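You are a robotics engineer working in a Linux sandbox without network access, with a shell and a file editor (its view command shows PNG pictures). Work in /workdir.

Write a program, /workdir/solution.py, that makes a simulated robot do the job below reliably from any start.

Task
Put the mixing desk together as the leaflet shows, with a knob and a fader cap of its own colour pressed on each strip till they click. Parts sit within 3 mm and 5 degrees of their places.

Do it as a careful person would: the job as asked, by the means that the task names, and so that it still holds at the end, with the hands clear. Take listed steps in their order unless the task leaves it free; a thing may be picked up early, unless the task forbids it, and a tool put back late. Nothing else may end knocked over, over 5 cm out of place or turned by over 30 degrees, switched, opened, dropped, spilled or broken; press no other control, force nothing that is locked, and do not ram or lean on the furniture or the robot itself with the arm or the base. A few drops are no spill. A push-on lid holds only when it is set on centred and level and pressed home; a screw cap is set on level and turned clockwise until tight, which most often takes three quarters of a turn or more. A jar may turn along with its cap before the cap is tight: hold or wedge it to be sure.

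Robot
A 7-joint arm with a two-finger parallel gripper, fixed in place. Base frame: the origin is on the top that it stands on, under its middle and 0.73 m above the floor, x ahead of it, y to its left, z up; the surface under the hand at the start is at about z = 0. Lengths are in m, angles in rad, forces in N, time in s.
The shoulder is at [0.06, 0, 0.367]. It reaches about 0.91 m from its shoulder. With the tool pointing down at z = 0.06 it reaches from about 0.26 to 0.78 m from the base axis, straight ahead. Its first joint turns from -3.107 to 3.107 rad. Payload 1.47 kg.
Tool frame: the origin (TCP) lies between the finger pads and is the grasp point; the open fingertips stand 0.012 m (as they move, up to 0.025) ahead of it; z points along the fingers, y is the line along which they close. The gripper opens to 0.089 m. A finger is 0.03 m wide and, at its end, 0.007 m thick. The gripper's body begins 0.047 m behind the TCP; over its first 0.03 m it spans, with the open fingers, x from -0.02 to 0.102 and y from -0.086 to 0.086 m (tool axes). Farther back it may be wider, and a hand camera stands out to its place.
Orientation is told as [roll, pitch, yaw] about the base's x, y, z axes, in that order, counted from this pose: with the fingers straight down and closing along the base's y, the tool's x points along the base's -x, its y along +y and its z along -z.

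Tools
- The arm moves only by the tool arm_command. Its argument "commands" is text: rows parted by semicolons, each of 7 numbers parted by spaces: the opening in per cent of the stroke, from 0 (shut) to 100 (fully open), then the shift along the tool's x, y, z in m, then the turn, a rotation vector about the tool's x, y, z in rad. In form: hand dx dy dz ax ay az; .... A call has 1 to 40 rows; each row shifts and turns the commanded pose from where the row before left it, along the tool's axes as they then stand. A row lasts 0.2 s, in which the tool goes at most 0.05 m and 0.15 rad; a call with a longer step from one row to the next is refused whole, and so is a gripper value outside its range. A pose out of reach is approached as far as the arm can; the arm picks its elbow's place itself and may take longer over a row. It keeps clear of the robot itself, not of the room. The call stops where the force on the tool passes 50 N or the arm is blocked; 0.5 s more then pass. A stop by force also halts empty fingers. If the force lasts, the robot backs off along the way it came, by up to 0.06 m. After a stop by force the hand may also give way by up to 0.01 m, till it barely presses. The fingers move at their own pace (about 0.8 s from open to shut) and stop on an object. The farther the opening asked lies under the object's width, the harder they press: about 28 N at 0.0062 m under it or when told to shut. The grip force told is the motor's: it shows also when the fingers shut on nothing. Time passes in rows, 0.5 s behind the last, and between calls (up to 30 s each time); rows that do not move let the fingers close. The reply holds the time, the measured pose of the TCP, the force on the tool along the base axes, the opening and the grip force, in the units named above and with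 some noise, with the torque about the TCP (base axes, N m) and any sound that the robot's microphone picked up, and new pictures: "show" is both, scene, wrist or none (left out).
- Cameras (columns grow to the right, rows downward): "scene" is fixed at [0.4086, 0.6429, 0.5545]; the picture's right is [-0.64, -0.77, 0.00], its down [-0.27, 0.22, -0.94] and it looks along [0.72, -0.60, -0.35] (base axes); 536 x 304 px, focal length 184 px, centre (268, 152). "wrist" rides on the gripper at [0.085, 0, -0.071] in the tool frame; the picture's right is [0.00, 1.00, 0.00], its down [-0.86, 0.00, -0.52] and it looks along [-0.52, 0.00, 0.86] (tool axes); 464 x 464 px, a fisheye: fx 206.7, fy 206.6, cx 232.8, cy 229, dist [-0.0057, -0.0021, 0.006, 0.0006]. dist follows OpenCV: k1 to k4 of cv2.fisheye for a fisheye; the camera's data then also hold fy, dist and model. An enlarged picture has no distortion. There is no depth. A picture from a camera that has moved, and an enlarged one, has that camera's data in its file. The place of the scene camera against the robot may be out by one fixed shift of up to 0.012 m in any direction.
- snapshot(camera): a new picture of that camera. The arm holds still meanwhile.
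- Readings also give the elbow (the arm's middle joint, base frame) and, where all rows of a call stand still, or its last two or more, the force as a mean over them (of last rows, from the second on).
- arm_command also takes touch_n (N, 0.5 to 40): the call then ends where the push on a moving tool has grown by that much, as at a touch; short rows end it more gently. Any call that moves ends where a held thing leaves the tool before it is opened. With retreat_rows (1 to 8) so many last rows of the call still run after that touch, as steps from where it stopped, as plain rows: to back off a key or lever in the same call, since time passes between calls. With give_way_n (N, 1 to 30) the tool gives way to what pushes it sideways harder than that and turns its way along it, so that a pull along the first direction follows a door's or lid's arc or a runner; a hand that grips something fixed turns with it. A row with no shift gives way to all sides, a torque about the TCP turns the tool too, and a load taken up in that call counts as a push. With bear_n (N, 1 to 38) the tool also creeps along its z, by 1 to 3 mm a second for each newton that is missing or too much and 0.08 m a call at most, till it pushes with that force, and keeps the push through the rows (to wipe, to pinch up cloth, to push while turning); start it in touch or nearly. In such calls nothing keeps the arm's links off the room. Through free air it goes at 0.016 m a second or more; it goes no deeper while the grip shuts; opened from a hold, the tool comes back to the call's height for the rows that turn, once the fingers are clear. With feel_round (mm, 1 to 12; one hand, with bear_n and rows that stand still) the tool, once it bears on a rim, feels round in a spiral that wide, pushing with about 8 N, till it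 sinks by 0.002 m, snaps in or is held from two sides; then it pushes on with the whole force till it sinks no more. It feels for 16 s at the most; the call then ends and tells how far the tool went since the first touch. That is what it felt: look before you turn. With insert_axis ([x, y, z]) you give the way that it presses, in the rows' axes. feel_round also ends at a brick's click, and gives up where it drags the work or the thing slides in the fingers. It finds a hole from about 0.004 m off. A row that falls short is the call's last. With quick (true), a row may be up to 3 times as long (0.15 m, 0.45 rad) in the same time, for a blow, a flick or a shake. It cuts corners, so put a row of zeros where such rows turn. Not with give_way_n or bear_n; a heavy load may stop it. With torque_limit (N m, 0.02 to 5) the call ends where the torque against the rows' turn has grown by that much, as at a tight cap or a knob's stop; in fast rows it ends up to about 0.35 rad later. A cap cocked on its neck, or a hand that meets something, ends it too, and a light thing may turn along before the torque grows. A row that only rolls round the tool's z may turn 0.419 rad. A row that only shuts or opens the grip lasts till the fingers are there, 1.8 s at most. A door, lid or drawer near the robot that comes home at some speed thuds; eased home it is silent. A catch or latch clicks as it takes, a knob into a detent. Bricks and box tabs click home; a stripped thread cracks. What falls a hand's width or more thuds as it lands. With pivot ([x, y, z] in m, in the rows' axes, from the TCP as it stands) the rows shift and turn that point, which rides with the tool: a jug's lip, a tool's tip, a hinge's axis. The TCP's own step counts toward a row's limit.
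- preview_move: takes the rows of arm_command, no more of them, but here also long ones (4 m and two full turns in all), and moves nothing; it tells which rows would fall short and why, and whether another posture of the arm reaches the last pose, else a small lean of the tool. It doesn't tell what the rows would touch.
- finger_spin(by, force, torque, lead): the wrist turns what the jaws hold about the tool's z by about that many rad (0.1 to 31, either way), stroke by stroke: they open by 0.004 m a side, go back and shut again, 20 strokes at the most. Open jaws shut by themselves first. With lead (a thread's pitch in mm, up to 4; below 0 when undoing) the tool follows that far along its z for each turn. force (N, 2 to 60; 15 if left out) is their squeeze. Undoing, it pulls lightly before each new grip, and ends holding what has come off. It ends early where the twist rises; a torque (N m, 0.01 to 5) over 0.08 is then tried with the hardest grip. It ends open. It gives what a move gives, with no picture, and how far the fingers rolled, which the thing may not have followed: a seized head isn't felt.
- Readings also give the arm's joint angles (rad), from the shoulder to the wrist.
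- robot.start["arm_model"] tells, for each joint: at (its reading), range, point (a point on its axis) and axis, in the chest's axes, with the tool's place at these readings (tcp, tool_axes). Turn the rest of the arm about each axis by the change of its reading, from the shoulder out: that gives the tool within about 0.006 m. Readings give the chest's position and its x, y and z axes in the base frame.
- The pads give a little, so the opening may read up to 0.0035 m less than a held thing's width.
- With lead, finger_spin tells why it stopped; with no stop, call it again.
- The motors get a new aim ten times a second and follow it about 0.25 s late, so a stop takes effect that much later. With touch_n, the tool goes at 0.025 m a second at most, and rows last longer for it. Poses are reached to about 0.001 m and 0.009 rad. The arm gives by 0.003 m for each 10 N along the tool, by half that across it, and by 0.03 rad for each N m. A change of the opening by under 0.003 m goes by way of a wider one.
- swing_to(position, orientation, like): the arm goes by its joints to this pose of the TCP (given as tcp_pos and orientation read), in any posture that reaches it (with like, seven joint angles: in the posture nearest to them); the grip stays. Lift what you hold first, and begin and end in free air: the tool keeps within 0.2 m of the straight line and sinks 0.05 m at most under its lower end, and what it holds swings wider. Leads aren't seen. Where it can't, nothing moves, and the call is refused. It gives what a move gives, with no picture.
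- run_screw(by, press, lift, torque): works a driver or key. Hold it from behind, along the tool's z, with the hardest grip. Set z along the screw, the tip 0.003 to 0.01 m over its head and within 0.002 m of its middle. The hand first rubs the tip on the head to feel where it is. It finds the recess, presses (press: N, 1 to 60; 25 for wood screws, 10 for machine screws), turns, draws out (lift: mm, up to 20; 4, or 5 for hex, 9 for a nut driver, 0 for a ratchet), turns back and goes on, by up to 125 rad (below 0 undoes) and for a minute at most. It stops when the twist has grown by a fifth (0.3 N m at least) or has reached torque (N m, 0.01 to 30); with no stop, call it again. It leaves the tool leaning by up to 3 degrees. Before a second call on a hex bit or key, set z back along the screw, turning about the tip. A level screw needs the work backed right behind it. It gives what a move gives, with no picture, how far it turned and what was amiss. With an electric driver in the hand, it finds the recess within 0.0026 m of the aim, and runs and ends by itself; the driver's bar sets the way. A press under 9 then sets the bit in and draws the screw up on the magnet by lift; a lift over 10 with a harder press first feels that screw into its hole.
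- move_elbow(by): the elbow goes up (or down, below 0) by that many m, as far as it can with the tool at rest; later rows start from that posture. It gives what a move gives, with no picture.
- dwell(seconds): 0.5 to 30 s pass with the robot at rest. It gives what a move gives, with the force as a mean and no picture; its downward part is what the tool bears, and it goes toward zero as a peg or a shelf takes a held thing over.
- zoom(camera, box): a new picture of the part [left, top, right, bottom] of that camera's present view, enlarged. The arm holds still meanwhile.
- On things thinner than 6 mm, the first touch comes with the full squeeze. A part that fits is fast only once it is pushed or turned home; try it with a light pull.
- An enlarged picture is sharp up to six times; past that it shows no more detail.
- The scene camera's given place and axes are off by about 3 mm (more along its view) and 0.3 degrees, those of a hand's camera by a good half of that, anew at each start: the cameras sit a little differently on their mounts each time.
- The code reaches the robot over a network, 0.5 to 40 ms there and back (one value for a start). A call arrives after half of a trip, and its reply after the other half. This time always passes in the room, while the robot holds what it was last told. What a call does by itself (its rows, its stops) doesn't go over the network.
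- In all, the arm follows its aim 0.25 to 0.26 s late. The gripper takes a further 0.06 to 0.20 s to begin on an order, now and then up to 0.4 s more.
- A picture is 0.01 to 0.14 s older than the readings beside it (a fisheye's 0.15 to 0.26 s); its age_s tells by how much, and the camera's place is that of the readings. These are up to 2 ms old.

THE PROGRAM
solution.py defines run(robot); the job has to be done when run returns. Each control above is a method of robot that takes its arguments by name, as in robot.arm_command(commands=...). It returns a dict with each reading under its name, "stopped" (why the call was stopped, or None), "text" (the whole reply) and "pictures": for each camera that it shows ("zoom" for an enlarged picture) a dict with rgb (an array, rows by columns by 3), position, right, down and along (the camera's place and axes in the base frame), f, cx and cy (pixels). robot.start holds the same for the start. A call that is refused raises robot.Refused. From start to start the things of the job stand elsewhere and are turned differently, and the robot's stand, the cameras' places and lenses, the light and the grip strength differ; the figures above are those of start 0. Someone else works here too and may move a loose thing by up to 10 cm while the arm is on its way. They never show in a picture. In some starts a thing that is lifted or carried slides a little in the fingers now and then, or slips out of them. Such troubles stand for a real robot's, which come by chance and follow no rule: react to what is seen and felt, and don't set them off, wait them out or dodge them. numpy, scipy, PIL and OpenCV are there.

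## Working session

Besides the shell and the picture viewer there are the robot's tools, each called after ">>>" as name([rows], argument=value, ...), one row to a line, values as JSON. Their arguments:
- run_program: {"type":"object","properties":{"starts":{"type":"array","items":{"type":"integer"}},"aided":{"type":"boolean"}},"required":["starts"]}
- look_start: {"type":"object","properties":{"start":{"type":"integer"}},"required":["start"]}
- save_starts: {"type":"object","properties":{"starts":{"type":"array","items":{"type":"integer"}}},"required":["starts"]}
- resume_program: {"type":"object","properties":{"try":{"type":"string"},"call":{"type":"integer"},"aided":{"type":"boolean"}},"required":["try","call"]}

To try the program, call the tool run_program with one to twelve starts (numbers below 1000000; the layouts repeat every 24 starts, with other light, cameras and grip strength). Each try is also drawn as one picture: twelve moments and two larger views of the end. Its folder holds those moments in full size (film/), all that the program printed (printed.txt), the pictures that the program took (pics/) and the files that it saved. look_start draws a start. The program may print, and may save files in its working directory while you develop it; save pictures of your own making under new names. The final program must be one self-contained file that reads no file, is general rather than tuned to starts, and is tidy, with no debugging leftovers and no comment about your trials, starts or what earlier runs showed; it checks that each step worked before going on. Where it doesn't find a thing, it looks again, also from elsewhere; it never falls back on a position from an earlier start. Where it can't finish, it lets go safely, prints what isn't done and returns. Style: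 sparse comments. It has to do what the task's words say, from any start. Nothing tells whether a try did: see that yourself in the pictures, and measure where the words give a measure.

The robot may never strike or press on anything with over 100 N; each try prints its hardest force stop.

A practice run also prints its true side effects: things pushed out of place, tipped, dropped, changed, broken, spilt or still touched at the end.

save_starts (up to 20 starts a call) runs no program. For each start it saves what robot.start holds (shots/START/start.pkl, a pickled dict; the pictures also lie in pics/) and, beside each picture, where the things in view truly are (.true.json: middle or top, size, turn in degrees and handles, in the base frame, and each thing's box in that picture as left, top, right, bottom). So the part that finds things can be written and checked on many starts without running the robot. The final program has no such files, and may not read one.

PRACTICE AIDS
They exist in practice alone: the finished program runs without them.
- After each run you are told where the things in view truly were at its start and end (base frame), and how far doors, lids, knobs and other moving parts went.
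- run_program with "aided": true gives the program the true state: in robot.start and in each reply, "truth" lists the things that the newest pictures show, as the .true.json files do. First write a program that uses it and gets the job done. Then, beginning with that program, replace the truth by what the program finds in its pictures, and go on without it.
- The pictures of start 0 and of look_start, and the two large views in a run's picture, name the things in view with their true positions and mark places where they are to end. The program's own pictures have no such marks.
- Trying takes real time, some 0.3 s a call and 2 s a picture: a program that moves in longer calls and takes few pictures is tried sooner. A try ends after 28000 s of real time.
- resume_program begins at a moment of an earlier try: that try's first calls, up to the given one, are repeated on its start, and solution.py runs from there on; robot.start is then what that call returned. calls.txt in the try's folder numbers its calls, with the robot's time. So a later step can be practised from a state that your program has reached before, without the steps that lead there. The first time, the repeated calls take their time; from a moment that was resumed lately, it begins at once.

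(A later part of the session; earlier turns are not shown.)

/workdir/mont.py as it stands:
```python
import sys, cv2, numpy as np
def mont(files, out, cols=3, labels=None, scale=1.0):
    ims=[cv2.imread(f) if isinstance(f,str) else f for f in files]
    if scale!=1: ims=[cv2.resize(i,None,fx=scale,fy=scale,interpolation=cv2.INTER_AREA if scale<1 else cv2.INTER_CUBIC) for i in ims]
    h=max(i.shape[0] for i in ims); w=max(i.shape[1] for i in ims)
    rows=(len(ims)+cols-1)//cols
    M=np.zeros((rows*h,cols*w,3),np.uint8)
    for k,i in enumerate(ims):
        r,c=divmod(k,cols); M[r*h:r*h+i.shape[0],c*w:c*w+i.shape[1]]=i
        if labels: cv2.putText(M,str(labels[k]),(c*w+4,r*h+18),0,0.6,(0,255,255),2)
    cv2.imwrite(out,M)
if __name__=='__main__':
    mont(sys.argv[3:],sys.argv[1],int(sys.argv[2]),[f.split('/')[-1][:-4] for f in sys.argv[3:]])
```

View /workdir/v/a.png

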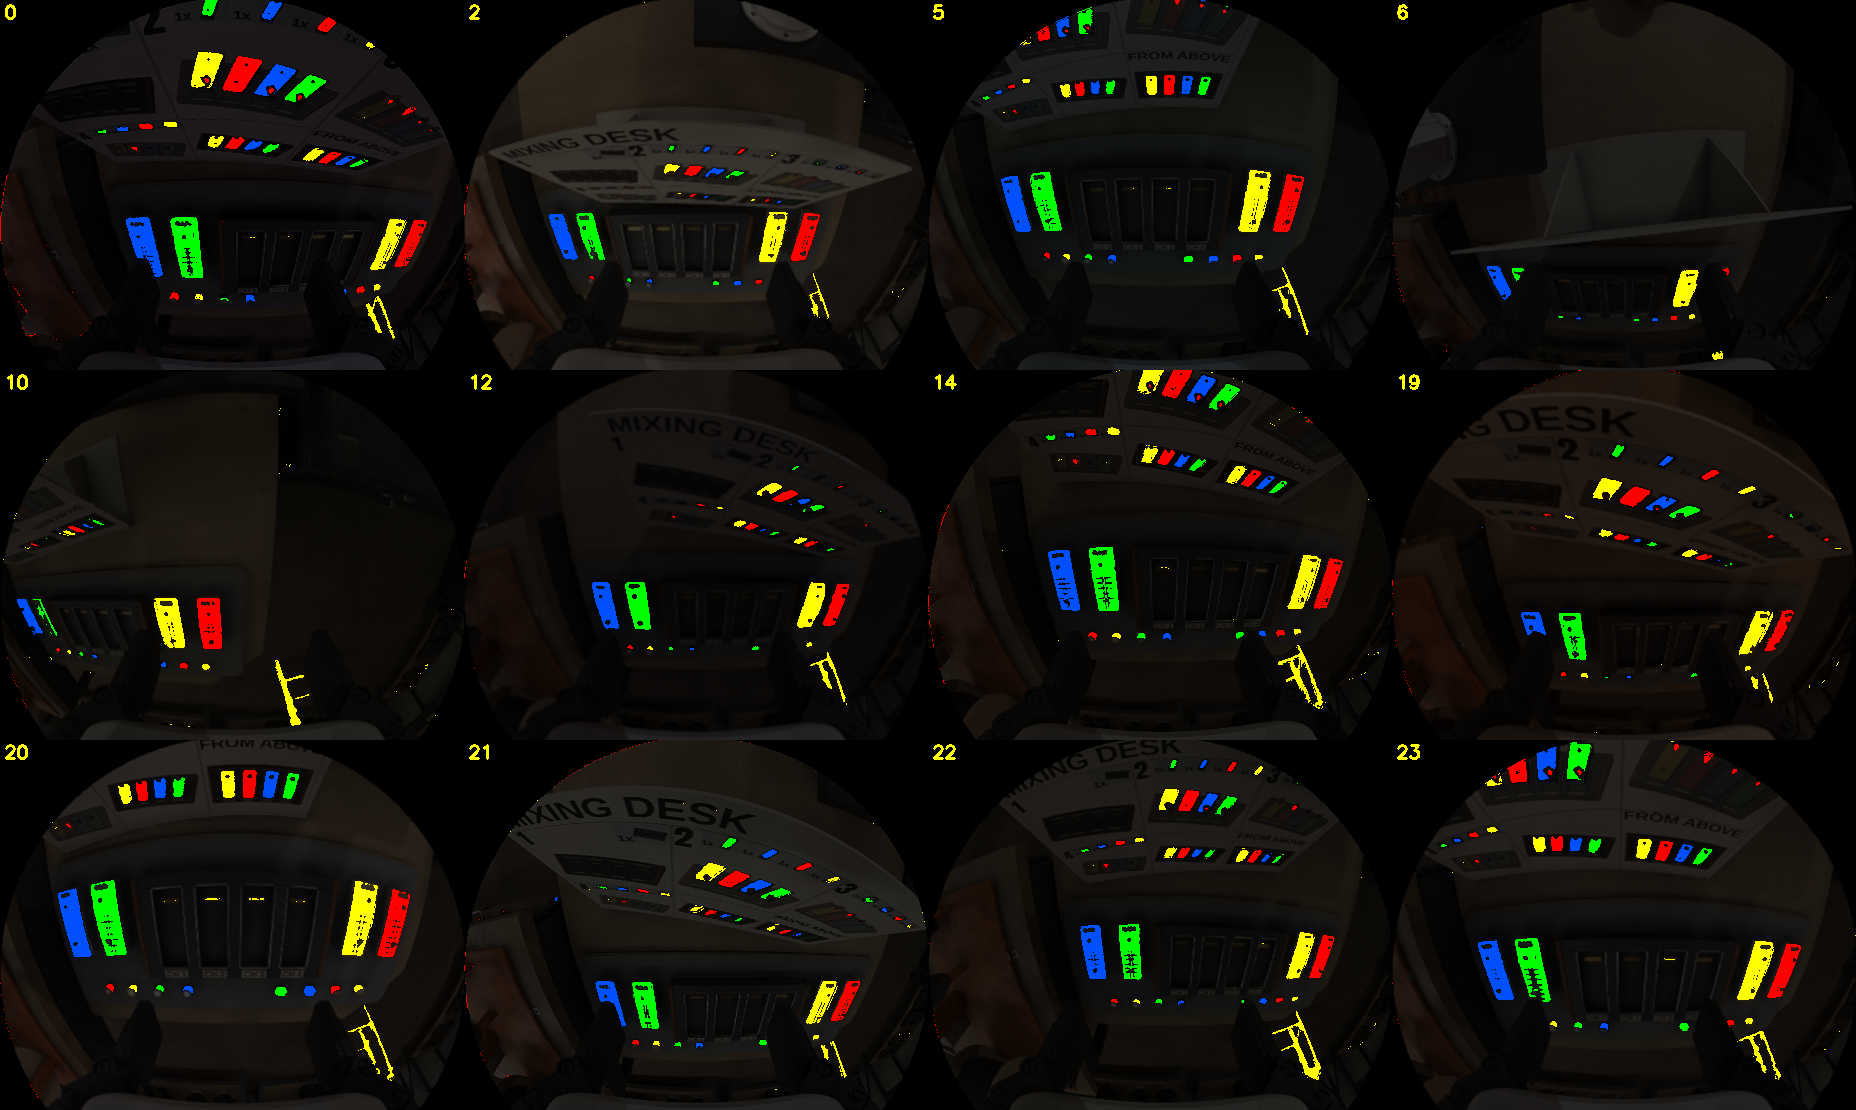

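```bash
mkdir -p /workdir/src && cd /workdir/src && cat > a_model.py <<'E'
"""Assemble the mixing desk as its leaflet shows: strips, then knobs, then fader caps."""
from collections import namedtuple
from itertools import product

import cv2
import numpy as np
from scipy.ndimage import map_coordinates
from scipy.optimize import least_squares
from scipy.spatial.transform import Rotation

MM = 1e-3
DEG = np.pi / 180
BOARD = 11 * MM
# Hue, its tolerance and the least saturation of each colour.
COLOURS = {'red': (359, 13, 0.45), 'yellow': (48, 10, 0.5),
           'green': (132, 35, 0.25), 'blue': (221, 22, 0.3)}


class Trouble(Exception):
    """A step did not work."""


# ---------------------------------------------------------------- poses (4 x 4)

def pose(at=(0, 0, 0), turn=(0, 0, 0)):
    T = np.eye(4)
    T[:3, :3] = Rotation.from_rotvec(turn).as_matrix()
    T[:3, 3] = at
    return T


def shift(x=0.0, y=0.0, z=0.0):
    return pose((x, y, z))


def flat(at, yaw=0.0):
    return pose(at, (0, 0, yaw))


def apply(T, points):
    return np.asarray(points) @ T[:3, :3].T + T[:3, 3]


def rotvec(T):
    return Rotation.from_matrix(T[:3, :3]).as_rotvec()


def heading(T):
    return np.arctan2(T[1, 0], T[0, 0])


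def tilt(T):
    return np.arccos(np.clip(T[2, 2], -1, 1))


def wrap(angle, period=2 * np.pi):
    return (angle + period / 2) % period - period / 2


def gap(A, B):
    return np.linalg.norm(A[:3, 3] - B[:3, 3])


inv = np.linalg.inv
DOWN = pose(turn=(np.pi, 0, 0))


# ---------------------------------------------------------------- the kit
# A part's origin is the middle of its printed top, and its x points to the desk's front.
# A mark is a row of point, outward normal and channel; the channel falls along the normal.

WHITE, DARK, TINT = 0, 1, 2
Model = namedtuple('Model', 'name marks hull height width')


def patch(x, y, half_x, half_y, channel, along_x, along_y, z=0.0):
    rows = []
    for side in (-1, 1):
        rows += [(x + side * half_x, y + t * half_y, z, side, 0, 0, channel)
                 for t in (np.arange(along_y) + 1) * 2 / (along_y + 1) - 1]
        rows += [(x + t * half_x, y + side * half_y, z, 0, side, 0, channel)
                 for t in (np.arange(along_x) + 1) * 2 / (along_x + 1) - 1]
    return rows


def ring(x, radius, channel, outward, count):
    return [(x + radius * np.cos(a), radius * np.sin(a), 0, outward * np.cos(a),
             outward * np.sin(a), 0, channel) for a in np.arange(count) * 2 * np.pi / count]


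def block(half_x, half_y, top, bottom, bevel=0.0):
    corners = [(sx * (half_x - bevel * (k != 0)), sy * (half_y - bevel * (k != 1)),
                z - sz * bevel * (k != 2))
               for sx, sy, (sz, z), k in product((-1, 1), (-1, 1), ((1, top), (-1, bottom)), range(3))]
    return sorted(set(corners))


def model(name, marks, hull, height, width):
    marks = np.array(marks, float)
    marks[:, :3] *= MM
    return Model(name, marks, np.array(hull, float) * MM, height * MM, width * MM)


SLOTS = [-99, -33, 33, 99]
FRAME = model('frame',
              [row for y in SLOTS for row in patch(78.5, y, 7, 20, WHITE, 4, 10)]
              + [row for y in SLOTS for row in patch(-43.2, y, 3.5, 14, TINT, 2, 7, -18.3)],
              block(88, 155, 3, -31), 31, 310)
STRIP = model('strip',
              [row for i in range(7) for y in (-9, 9)
               for row in patch(-10.1 + 10.92 * i, y, 0.45, 6.7, WHITE, 0, 3)]
              + patch(22.7, 0, 35.7, 2, DARK, 16, 2)
              + ring(-37.8, 14.95, WHITE, 1, 24) + ring(-37.8, 14.3, WHITE, -1, 24),
              block(66, 22, 0, -12), 33, 44)
KNOB = model('knob', ring(0, 5.95, TINT, -1, 40),
             [(10.7 * np.cos(a), 10.7 * np.sin(a), z)
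              for a in np.arange(24) * np.pi / 12 for z in (-0.7, -18.6)], 18.6, 22)
CAP = model('fader cap', patch(0, 0, 0.72, 9, WHITE, 3, 14), block(8, 11, -0.4, -18.5, 2), 18.5, 22)
STRIP_SEAT = 14 * MM
POSTS = {'knob': -37.8 * MM, 'fader cap': 34.3 * MM}
POST_HEIGHT = 9 * MM
E
cat > b_vision.py <<'E'


# ---------------------------------------------------------------- pictures

class View:
    """A wrist picture with its camera, corrected by the measured mount error."""

    def __init__(self, picture, tcp, opening, mount, gains):
        self.picture, self.tcp, self.opening = picture, tcp, opening
        self.given = np.eye(4)
        self.given[:3] = np.column_stack([picture[k] for k in ('right', 'down', 'along', 'position')])
        self.remount(mount)
        self.focal = np.array([picture['f'], picture.get('fy', picture['f'])])
        self.centre = np.array([picture['cx'], picture['cy']])
        self.lens = picture['dist'] if picture.get('model') == 'fisheye' else None
        self.rgb = cv2.GaussianBlur((picture['rgb'] * gains).astype(np.float32), (0, 0), 0.7)
        self.light, self.white = self.rgb.max(2), self.rgb.min(2)
        self.hsv = cv2.cvtColor(self.rgb, cv2.COLOR_RGB2HSV)

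    def remount(self, mount):
        axes = self.tcp[:3, :3]
        self.eye = self.given.copy()
        self.eye[:3, 3] += axes @ mount[:3]
        self.eye[:3, :3] = Rotation.from_rotvec(axes @ mount[3:]).as_matrix() @ self.given[:3, :3]

    def bend(self, angle):
        return angle * np.polyval([*self.lens[::-1], 1], angle ** 2)

    def project(self, points):
        q = (np.asarray(points) - self.eye[:3, 3]) @ self.eye[:3, :3]
        if self.lens is None:
            scale = 1 / np.maximum(q[..., 2], 1e-3)
        else:
            radius = np.maximum(np.hypot(q[..., 0], q[..., 1]), 1e-9)
            scale = self.bend(np.minimum(np.arctan2(radius, q[..., 2]), 1.5)) / radius
        return self.centre + self.focal * q[..., :2] * scale[..., None]

    def rays(self, pixels):
        xy = (np.asarray(pixels) - self.centre) / self.focal
        radius = np.maximum(np.linalg.norm(xy, axis=-1, keepdims=True), 1e-9)
        angle = np.arctan(radius) if self.lens is None else 2 * radius - self.bend(radius)
        return np.concatenate([xy / radius * np.sin(angle), np.cos(angle)], -1) @ self.eye[:3, :3].T

    def on_plane(self, pixels, z):
        rays = self.rays(pixels)
        return self.eye[:3, 3] + rays * ((self.eye[2, 3] - z) / np.maximum(-rays[..., 2:], 0.05))

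    def meets(self, points, T, low, high):
        """Whether the box in frame T stands between the camera and each point."""
        eye = apply(inv(T), self.eye[:3, 3])
        way = apply(inv(T), points) - eye + 1e-12
        a, b = (np.asarray(low) - eye) / way, (np.asarray(high) - eye) / way
        near, far = np.minimum(a, b).max(-1), np.maximum(a, b).min(-1)
        return (near < far) & (near < 1) & (far > 0)

    def sees(self, points, covers=()):
        uv = self.project(points)
        size = np.array(self.light.shape[::-1])
        seen = ((uv > 3) & (uv < size - 4)).all(-1)
        if self.lens is not None:
            seen &= np.linalg.norm(uv - self.centre, axis=-1) < size[0] / 2 - 8
        half, tip = self.opening / 2, finger_lead(self.opening) + 2 * MM
        boxes = [(self.tcp, (-0.03, -0.09, -0.2), (0.03, 0.09, -0.044)),
                 (self.tcp, (-0.017, half, -0.06), (0.017, half + 0.014, tip)),
                 (self.tcp, (-0.017, -half - 0.014, -0.06), (0.017, -half, tip)),
                 (self.tcp, (-0.022, half + 0.005, -0.06), (0.022, 0.09, tip - 0.035)),
                 (self.tcp, (-0.022, -0.09, -0.06), (0.022, -half - 0.005, tip - 0.035))]
        boxes += [(T, part.hull.min(0) - MM, part.hull.max(0) + MM) for part, T in covers]
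        for box in boxes:
            seen &= ~self.meets(points, *box)
        return seen

    def sample(self, image, uv):
        return map_coordinates(image, [uv[..., 1], uv[..., 0]], order=1, mode='nearest')

    def mask(self, colour):
        hue, spread, least = COLOURS[colour]
        h, s, v = cv2.split(self.hsv)
        return ((abs(wrap(h - hue, 360)) < spread) & (s > least) & (s * v > 7)).astype(np.uint8)

    def blobs(self, colour, least=6):
        """Outlines of the patches of a colour."""
        mask = cv2.morphologyEx(self.mask(colour), cv2.MORPH_CLOSE, np.ones((3, 3), np.uint8))
        outlines, _ = cv2.findContours(mask, cv2.RETR_EXTERNAL, cv2.CHAIN_APPROX_NONE)
        return [c[:, 0].astype(np.float32) for c in outlines if cv2.contourArea(c) >= least]

    def channel(self, kind):
        if kind == TINT:
            return (self.light - self.white) / (self.light + 0.15 * self.light.mean())
        image = self.white if kind == WHITE else -self.light
        return image / (cv2.blur(self.light, (15, 15)) + 5)


def finger_lead(opening):
    """How far the fingertips stand ahead of the TCP."""
    return np.interp(opening / MM, [0, 22, 34, 45, 55, 70, 89], [25, 25.2, 24.6, 23.5, 22, 18.4, 12.3]) * MM


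def outline_marks(view, part, T):
    """Marks along the part's silhouette as this view sees it."""
    uv = view.project(apply(T, part.hull)).astype(np.float32)
    loop = part.hull[cv2.convexHull(uv, returnPoints=False)[:, 0]]
    eye = apply(inv(T), view.eye[:3, 3])
    rows = []
    for a, b in zip(loop, np.roll(loop, -1, 0)):
        normal = np.cross(b - a, a - eye)
        normal *= np.sign(normal @ (a - loop.mean(0))) / (np.linalg.norm(normal) + 1e-12)
        count = int(np.ceil(np.linalg.norm(b - a) / (2 * MM)))
        rows += [(*(a + (b - a) * (i + 0.5) / count), *normal, TINT) for i in range(count)]
    return np.array(rows)


Edges = namedtuple('Edges', 'points pixels normals found')


def find_edges(view, part, T, reach, outline=False, covers=()):
    """Search across each visible mark for the edge that it makes in the picture."""
    facing = apply(inv(T), view.eye[:3, 3])
    marks = part.marks if facing[2] > 0.2 * np.linalg.norm(facing) else part.marks[:0]
    if outline:
        marks = np.vstack([marks, outline_marks(view, part, T)])
    marks = marks[view.sees(apply(T, marks[:, :3]), covers)]
    points, out = marks[:, :3], marks[:, 3:6]
    uv = view.project(apply(T, points))
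    across = view.project(apply(T, points + 0.1 * MM * out)) - uv
    along = view.project(apply(T, points + 0.1 * MM * np.cross(out, (0, 0, 1)))) - uv
    normals = along[:, ::-1] * (1, -1)
    normals[out[:, 2] != 0] = across[out[:, 2] != 0]
    normals /= np.linalg.norm(normals, axis=1, keepdims=True) + 1e-12
    stretch = (normals * across).sum(1, keepdims=True)
    normals *= np.sign(stretch)
    span = np.maximum(abs(stretch) * reach / (0.1 * MM), 1.5)
    steps = np.arange(-np.ceil(span.max(initial=1)) - 1.5, np.ceil(span.max(initial=1)) + 2, 0.5)
    lines = uv[:, None] + steps[:, None] * normals[:, None]
    profile = np.zeros(lines.shape[:2])
    for kind in set(marks[:, 6]):
        profile[marks[:, 6] == kind] = view.sample(view.channel(kind), lines[marks[:, 6] == kind])
    fall, steps = profile[:, :-4] - profile[:, 4:], steps[2:-2]
    peak = (fall[:, 1:-1] >= fall[:, :-2]) & (fall[:, 1:-1] > fall[:, 2:]) & (abs(steps[1:-1]) <= span)
    merit = np.where(peak, fall[:, 1:-1], 0) * (1 - 0.6 * np.minimum((steps[1:-1] / span) ** 2, 1))
    best = merit.argmax(1) + 1
    a, b, c = (fall[np.arange(len(best)), best + k] for k in (-1, 0, 1))
    offset = steps[best] + np.clip(0.25 * (a - c) / np.minimum(a - 2 * b + c, -1e-9), -0.25, 0.25)
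    return Edges(points, uv + offset[:, None] * normals, normals, merit.max(1) > 0.03)


def misfit(view, edges, T):
    return ((view.project(apply(T, edges.points)) - edges.pixels) * edges.normals).sum(1)


# How far a pose may stray from its guess along and about its own axes.
LEVEL = np.array([10 * MM, 10 * MM, 0.2 * MM, 0.1 * DEG, 0.1 * DEG, 10 * DEG])
FREE = np.array([10 * MM] * 3 + [10 * DEG] * 3)
GRIPPED = np.array([5 * MM, 1 * MM, 5 * MM, 1 * DEG, 8 * DEG, 1 * DEG])


def fit(views, part, guess, slack, reach=3 * MM, outline=False, covers=()):
    """Refine a pose on the edges in the views; returns it and the share of edges that agree."""
    step, score = np.zeros(6), 0.0
    nudges = np.eye(6) * 1e-5

    def moved(delta):
        return guess @ pose(delta[:3], delta[3:])

    for span in np.geomspace(reach, 0.5 * MM, 5):
        found = [(v, find_edges(v, part, moved(step), span, outline, covers)) for v in views]
        valid = np.concatenate([e.found for _, e in found])
        if valid.sum() < 12:
            return guess, 0.0
        per_pixel = np.concatenate([np.full(len(e.found), gap(v.eye, guess) / v.focal[0]) for v, e in found])

        def errors(delta):
            return np.concatenate([misfit(v, e, moved(delta)) for v, e in found])

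        for _ in range(3):
            error = errors(step)
            slope = np.column_stack([(errors(step + d) - error) / 1e-5 for d in nudges])
            weight = valid / (1 + (error / np.maximum(0.3 * span / per_pixel, 0.5)) ** 2)
            normal = slope.T @ (slope * weight[:, None]) + np.diag(slack ** -2.0)
            step -= np.linalg.solve(normal, slope.T @ (weight * error) + step / slack ** 2)
        agree = valid & (abs(errors(step)) < np.maximum(0.35 * MM / per_pixel, 0.8))
        score = agree.mean()
    return moved(step), score


def spot_frame(view, cell=3 * MM):
    """Coarse pose of the frame, from its row of white labels on a dark body."""
    xs, ys = np.arange(0.05, 1.0, cell), np.arange(-0.9, 0.9, cell)
    z = BOARD + FRAME.height
    grid = np.stack([*np.meshgrid(xs, ys, indexing='ij'), np.full((len(xs), len(ys)), z)], -1)
    plan = np.log(view.sample(view.white, view.project(grid)) + 10).astype(np.float32)
    plan[~view.sees(grid)] = np.median(plan)
    plan = cv2.GaussianBlur(plan, (0, 0), 1)
    half = int(0.18 / cell)
    a, b = np.meshgrid(*[np.arange(-half, half + 1) * cell / MM] * 2, indexing='ij')
    best = (-np.inf, None)
    for yaw in np.arange(0, 360, 3) * DEG:
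        x, y = a * np.cos(yaw) + b * np.sin(yaw), b * np.cos(yaw) - a * np.sin(yaw)
        lane = abs(wrap(y - SLOTS[0], SLOTS[1] - SLOTS[0]))
        rail = (abs(x - 78.5) < 6) & (abs(y) < 143)
        bars = (abs(x) < 70) & (abs(y) < 143) & (lane > 27)

        def mean(region):
            return cv2.filter2D(plan, -1, region.astype(np.float32) / region.sum())

        labels = np.min([mean(rail & (abs(y - at) < 19)) for at in SLOTS], 0)
        contrast = labels - np.maximum(mean(rail & (lane > 24)), mean(bars))
        i, j = np.unravel_index(contrast.argmax(), contrast.shape)
        if contrast[i, j] > best[0]:
            best = (contrast[i, j], flat((xs[i], ys[j], z), yaw))
    return best[1] if best[0] > 0.25 else None


def leaflet_rows(view):
    """Rows of four strips as the leaflet draws them: (colours from left to right, pixels)."""
    bars = {}
    for colour in COLOURS:
        shapes = [(c.mean(0), cv2.contourArea(cv2.convexHull(c)), c) for c in view.blobs(colour, 15)]
        bars[colour] = sorted(shapes, key=lambda s: -s[1])[:10]
    rows = []
    for group in product(*bars.values()):
        areas = [s[1] for s in group]
        if max(areas) > 3 * min(areas):
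            continue
        middles = np.array([s[0] for s in group])
        rays = view.rays(middles)
        left = np.cross((0, 0, 1), rays.mean(0))
        order = np.argsort(-rays @ left)
        hops = np.diff(middles[order], axis=0)
        pitch = np.linalg.norm(hops.mean(0))
        if pitch < 4 or np.linalg.norm(hops - hops.mean(0), axis=1).max() > 0.3 * pitch:
            continue
        across = hops.mean(0)[::-1] * (1, -1) / pitch
        if min(np.ptp(s[2] @ across) for s in group) > 1.0 * pitch and min(areas) > 0.4 * pitch ** 2:
            rows.append(([list(COLOURS)[i] for i in order], np.vstack([s[2] for s in group])))
    return rows
E
cd ..; cat > t1.py <<'E'
import pickle, time, sys
exec(open('src/a_model.py').read()+open('src/b_vision.py').read())
from mont import mont
np.set_printoptions(precision=2,suppress=True,linewidth=200)
def tcp_of(d):
    T=np.eye(4)
    if '_R' in d: T[:3,:3]=d['_R']; T[:3,3]=d['_p']
    else: T[:3,:3]=Rotation.from_euler('xyz',d['orientation']).as_matrix()@np.diag([-1.,1,-1]); T[:3,3]=d['tcp_pos']
    return T
M20=np.array([-1.517,-0.003,0.499,3.546,3.242,-0.124])*1e-3
def V(path,op=0.0888,mount=M20,g=(.95,1,1.05)):
    d=pickle.load(open(path,'rb')); p=d['pictures']; return View(p.get('wrist') or p['zoom'],tcp_of(d),op,mount,np.array(g))
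def show(T): return np.r_[T[:3,3]*1e3,np.degrees(rotvec(T))]
def draw(v,part,T,outline=False,covers=(),k=1):
    im=cv2.resize(np.clip(v.rgb[:,:,::-1]*(90/v.light.mean()),0,255).astype(np.uint8),None,fx=k,fy=k,interpolation=cv2.INTER_CUBIC)
    e=find_edges(v,part,T,0.5e-3,outline,covers); r=misfit(v,e,T)
    for u,ok in zip(v.project(apply(T,e.points)),e.found&(abs(r)<1.5)): cv2.circle(im,tuple(((u+.5)*k-.5).round().astype(int)),1,(255,255,0) if ok else (255,0,255),-1)
    return im
if __name__=='__main__':
    for s in (0,1,3,5,10,12,19,22):
        v=V(f'shots/{s}/start.pkl',mount=np.zeros(6)); t=time.time(); T=spot_frame(v); t=time.time()-t
        if T is not None:
            T2,sc=fit([v],FRAME,T,LEVEL,6*MM); print(s,show(T),show(T2),sc,round(t,1))
        print(s,[r[0] for r in leaflet_rows(v)])
    out=[]
    F=flat((.532,-.163,.042),.02); Z=FREE.copy(); Z[3:5]=.002
    for i in (0,9,18,27):
        v=V(f'runs/005_start20/f{i}.pkl'); T,sc=fit([v],FRAME,F,Z); print('fish',show(T),sc)
        T,sc=fit([V(f'runs/005_start20/f{i+j}.pkl') for j in range(1,9)],FRAME,F,Z); print('zoom',show(T),sc)
    out.append(draw(v,FRAME,T))
    for i in (0,3,9):
        v=V(f'runs/005_start20/s{i}.pkl'); T,sc=fit([v],STRIP,flat((.507,-.459,.044),.02),Z); print('fish',show(T),sc)
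        T,sc=fit([V(f'runs/005_start20/s{i+j}.pkl') for j in (1,2)],STRIP,flat((.507,-.459,.044),.02),Z); print('zoom',show(T),sc)
    out.append(draw(v,STRIP,T))
    for n,part,y in(('k',KNOB,-.255),('c',CAP,-.075)):
      for i in range(8):
        v=V(f'runs/009_start20/{n}{i}.pkl'); T,sc=fit([v],part,flat((.6635,y+.001,.0295),.05),Z,outline=True); print(n,i,show(T),sc)
      out.append(draw(v,part,T,True))
    v=V('runs/006_start20/g3.pkl',.044); T,sc=fit([v],STRIP,v.tcp@DOWN@shift(z=-.014),GRIPPED); print('held',show(T),sc); out.append(draw(v,STRIP,T))
    T2,sc=fit([v],FRAME,F,LEVEL,covers=[(STRIP,T)]); print('frame',show(T2),sc); out.append(draw(v,FRAME,T2,covers=[(STRIP,T)]))
    for n in('g2','g4'):
      for o in (True,False):
        v=V(f'runs/007_start20/{n}.pkl',.022); T,sc=fit([v],KNOB,v.tcp@DOWN@shift(z=-.01),GRIPPED,outline=o); print('held',show(inv(v.tcp@DOWN)@T),sc)
      out.append(draw(v,KNOB,T,True))
    mont(out,'v/a.png',4)
E
python3 t1.py
```

```text
0 [ 167. -354.   42.    0.    0.  -45.] [ 166.66 -356.03   42.      0.     -0.    -44.69] 0.1125 41.5
0 []
1 [ 485. -141.   42.    0.    0.    3.] [ 483.2  -146.03   42.     -0.     -0.      3.06] 0.15760869565217392 53.4
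1 [['yellow', 'red', 'blue', 'green']]
3 [ 578. -216.   42.    0.    0.    0.] [ 576.98 -214.36   42.04   -0.01   -0.03   -1.05] 0.592391304347826 45.4
3 [['yellow', 'red', 'blue', 'green'], ['yellow', 'red', 'blue', 'green']]
5 [ 527. -165.   42.    0.    0.    0.] [ 529.55 -166.06   41.96    0.      0.02   -0.15] 0.9347826086956522 49.8
5 []
10 [ 593. -186.   42.    0.    0.  180.] [ 594.41 -187.69   42.     -0.01    0.01 -179.8 ] 0.3918918918918919 44.6
10 []
12 [ 575. -216.   42.    0.    0.    0.] [ 572.75 -217.02   42.02    0.     -0.01    0.36] 0.6086956521739131 43.7
12 []
19 [ 155. -552.   42.    0.    0.   63.] [ 155.32 -550.97   42.     -0.     -0.     61.94] 0.10526315789473684 46.8
19 []
22 [ 527. -168.   42.    0.    0.    0.] [ 527.92 -166.15   42.     -0.      0.     -1.62] 0.45108695652173914 44.8
22 [['yellow', 'red', 'blue', 'green']]
fish [ 530.79 -164.25   42.78   -0.      0.04   -0.01] 0.7228260869565217
zoom [ 530.29 -162.74   41.79    0.04   -0.      0.17] 0.39603960396039606
fish [ 530.93 -164.4    41.23    0.01   -0.02    0.06] 0.7630057803468208
zoom [ 530.21 -164.15   43.46   -0.14   -0.02    0.23] 0.44964028776978415
fish [ 530.55 -164.26   42.45   -0.01   -0.01   -0.15] 0.6141304347826086
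zoom [ 529.71 -164.25   42.02   -0.02    0.09   -0.  ] 0.8905325443786982
fish [ 530.06 -164.13   41.96   -0.     -0.01   -0.07] 0.717391304347826
zoom [ 530.4  -164.4    42.3     0.05    0.09   -0.01] 0.8970588235294118
fish [ 506.58 -459.15   43.      0.     -0.      0.07] 0.5773809523809523
zoom [ 505.05 -459.63   43.86    0.      0.02    0.  ] 0.9891304347826086
fish [ 503.28 -459.24   40.16    0.     -0.     -0.16] 0.5476190476190477
zoom [ 505.05 -459.75   43.91   -0.     -0.01    0.03] 0.9411764705882353
fish [ 506.27 -459.63   44.43    0.      0.     -0.23] 0.5357142857142857
zoom [ 505.33 -459.11   44.47    0.     -0.04    0.06] 0.9596774193548387
k 0 [ 662.05 -254.51   33.6     0.      0.      2.83] 0.875
k 1 [ 661.89 -254.94   29.36    0.      0.      3.88] 0.8863636363636364
k 2 [ 662.17 -254.71   30.31   -0.      0.02    5.62] 0.8301886792452831
k 3 [ 662.24 -254.94   30.13   -0.      0.12    8.84] 0.8773584905660378
k 4 [ 662.56 -253.31   28.77    0.02    0.      5.2 ] 0.8962264150943396
k 5 [ 661.63 -254.07   29.36    0.11   -0.      7.32] 0.8773584905660378
k 6 [ 661.75 -255.61   28.35   -0.      0.02    2.17] 0.9811320754716981
k 7 [ 662.52 -254.86   29.99   -0.06    0.08    2.47] 0.8962264150943396
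c 0 [662.19 -74.19  32.61   0.     0.     0.6 ] 1.0
c 1 [662.06 -74.62  30.62   0.     0.03   0.03] 0.9722222222222222
c 2 [661.61 -74.37  29.35  -0.     0.01   0.48] 0.7727272727272727
c 3 [661.92 -74.94  29.85   0.01   0.17   0.24] 0.9886363636363636
c 4 [662.24 -73.97  28.3    0.    -0.     0.11] 0.9204545454545454
c 5 [661.75 -74.7   29.56   0.06   0.04  -0.12] 1.0
c 6 [661.05 -75.71  26.79  -0.    -0.     1.15] 0.7888888888888889
c 7 [662.05 -75.29  28.7   -0.07   0.13   0.24] 1.0
held [ 528.47 -264.4    77.84    0.08    2.27   -0.48] 0.47023809523809523
frame [ 531.   -160.99   41.98   -0.     -0.02    1.3 ] 0.323943661971831
held [ -2.35   0.48 -10.73   0.27   0.99  -0.28] 0.9052631578947369
held [ -1.99   0.5  -10.4    0.56   0.4   -0.  ] 1.0
held [ -3.05   0.47 -11.38   0.87   1.01  -0.06] 0.8736842105263158
held [ -2.24   0.49 -10.61   0.42   0.37  -0.  ] 1.0
```

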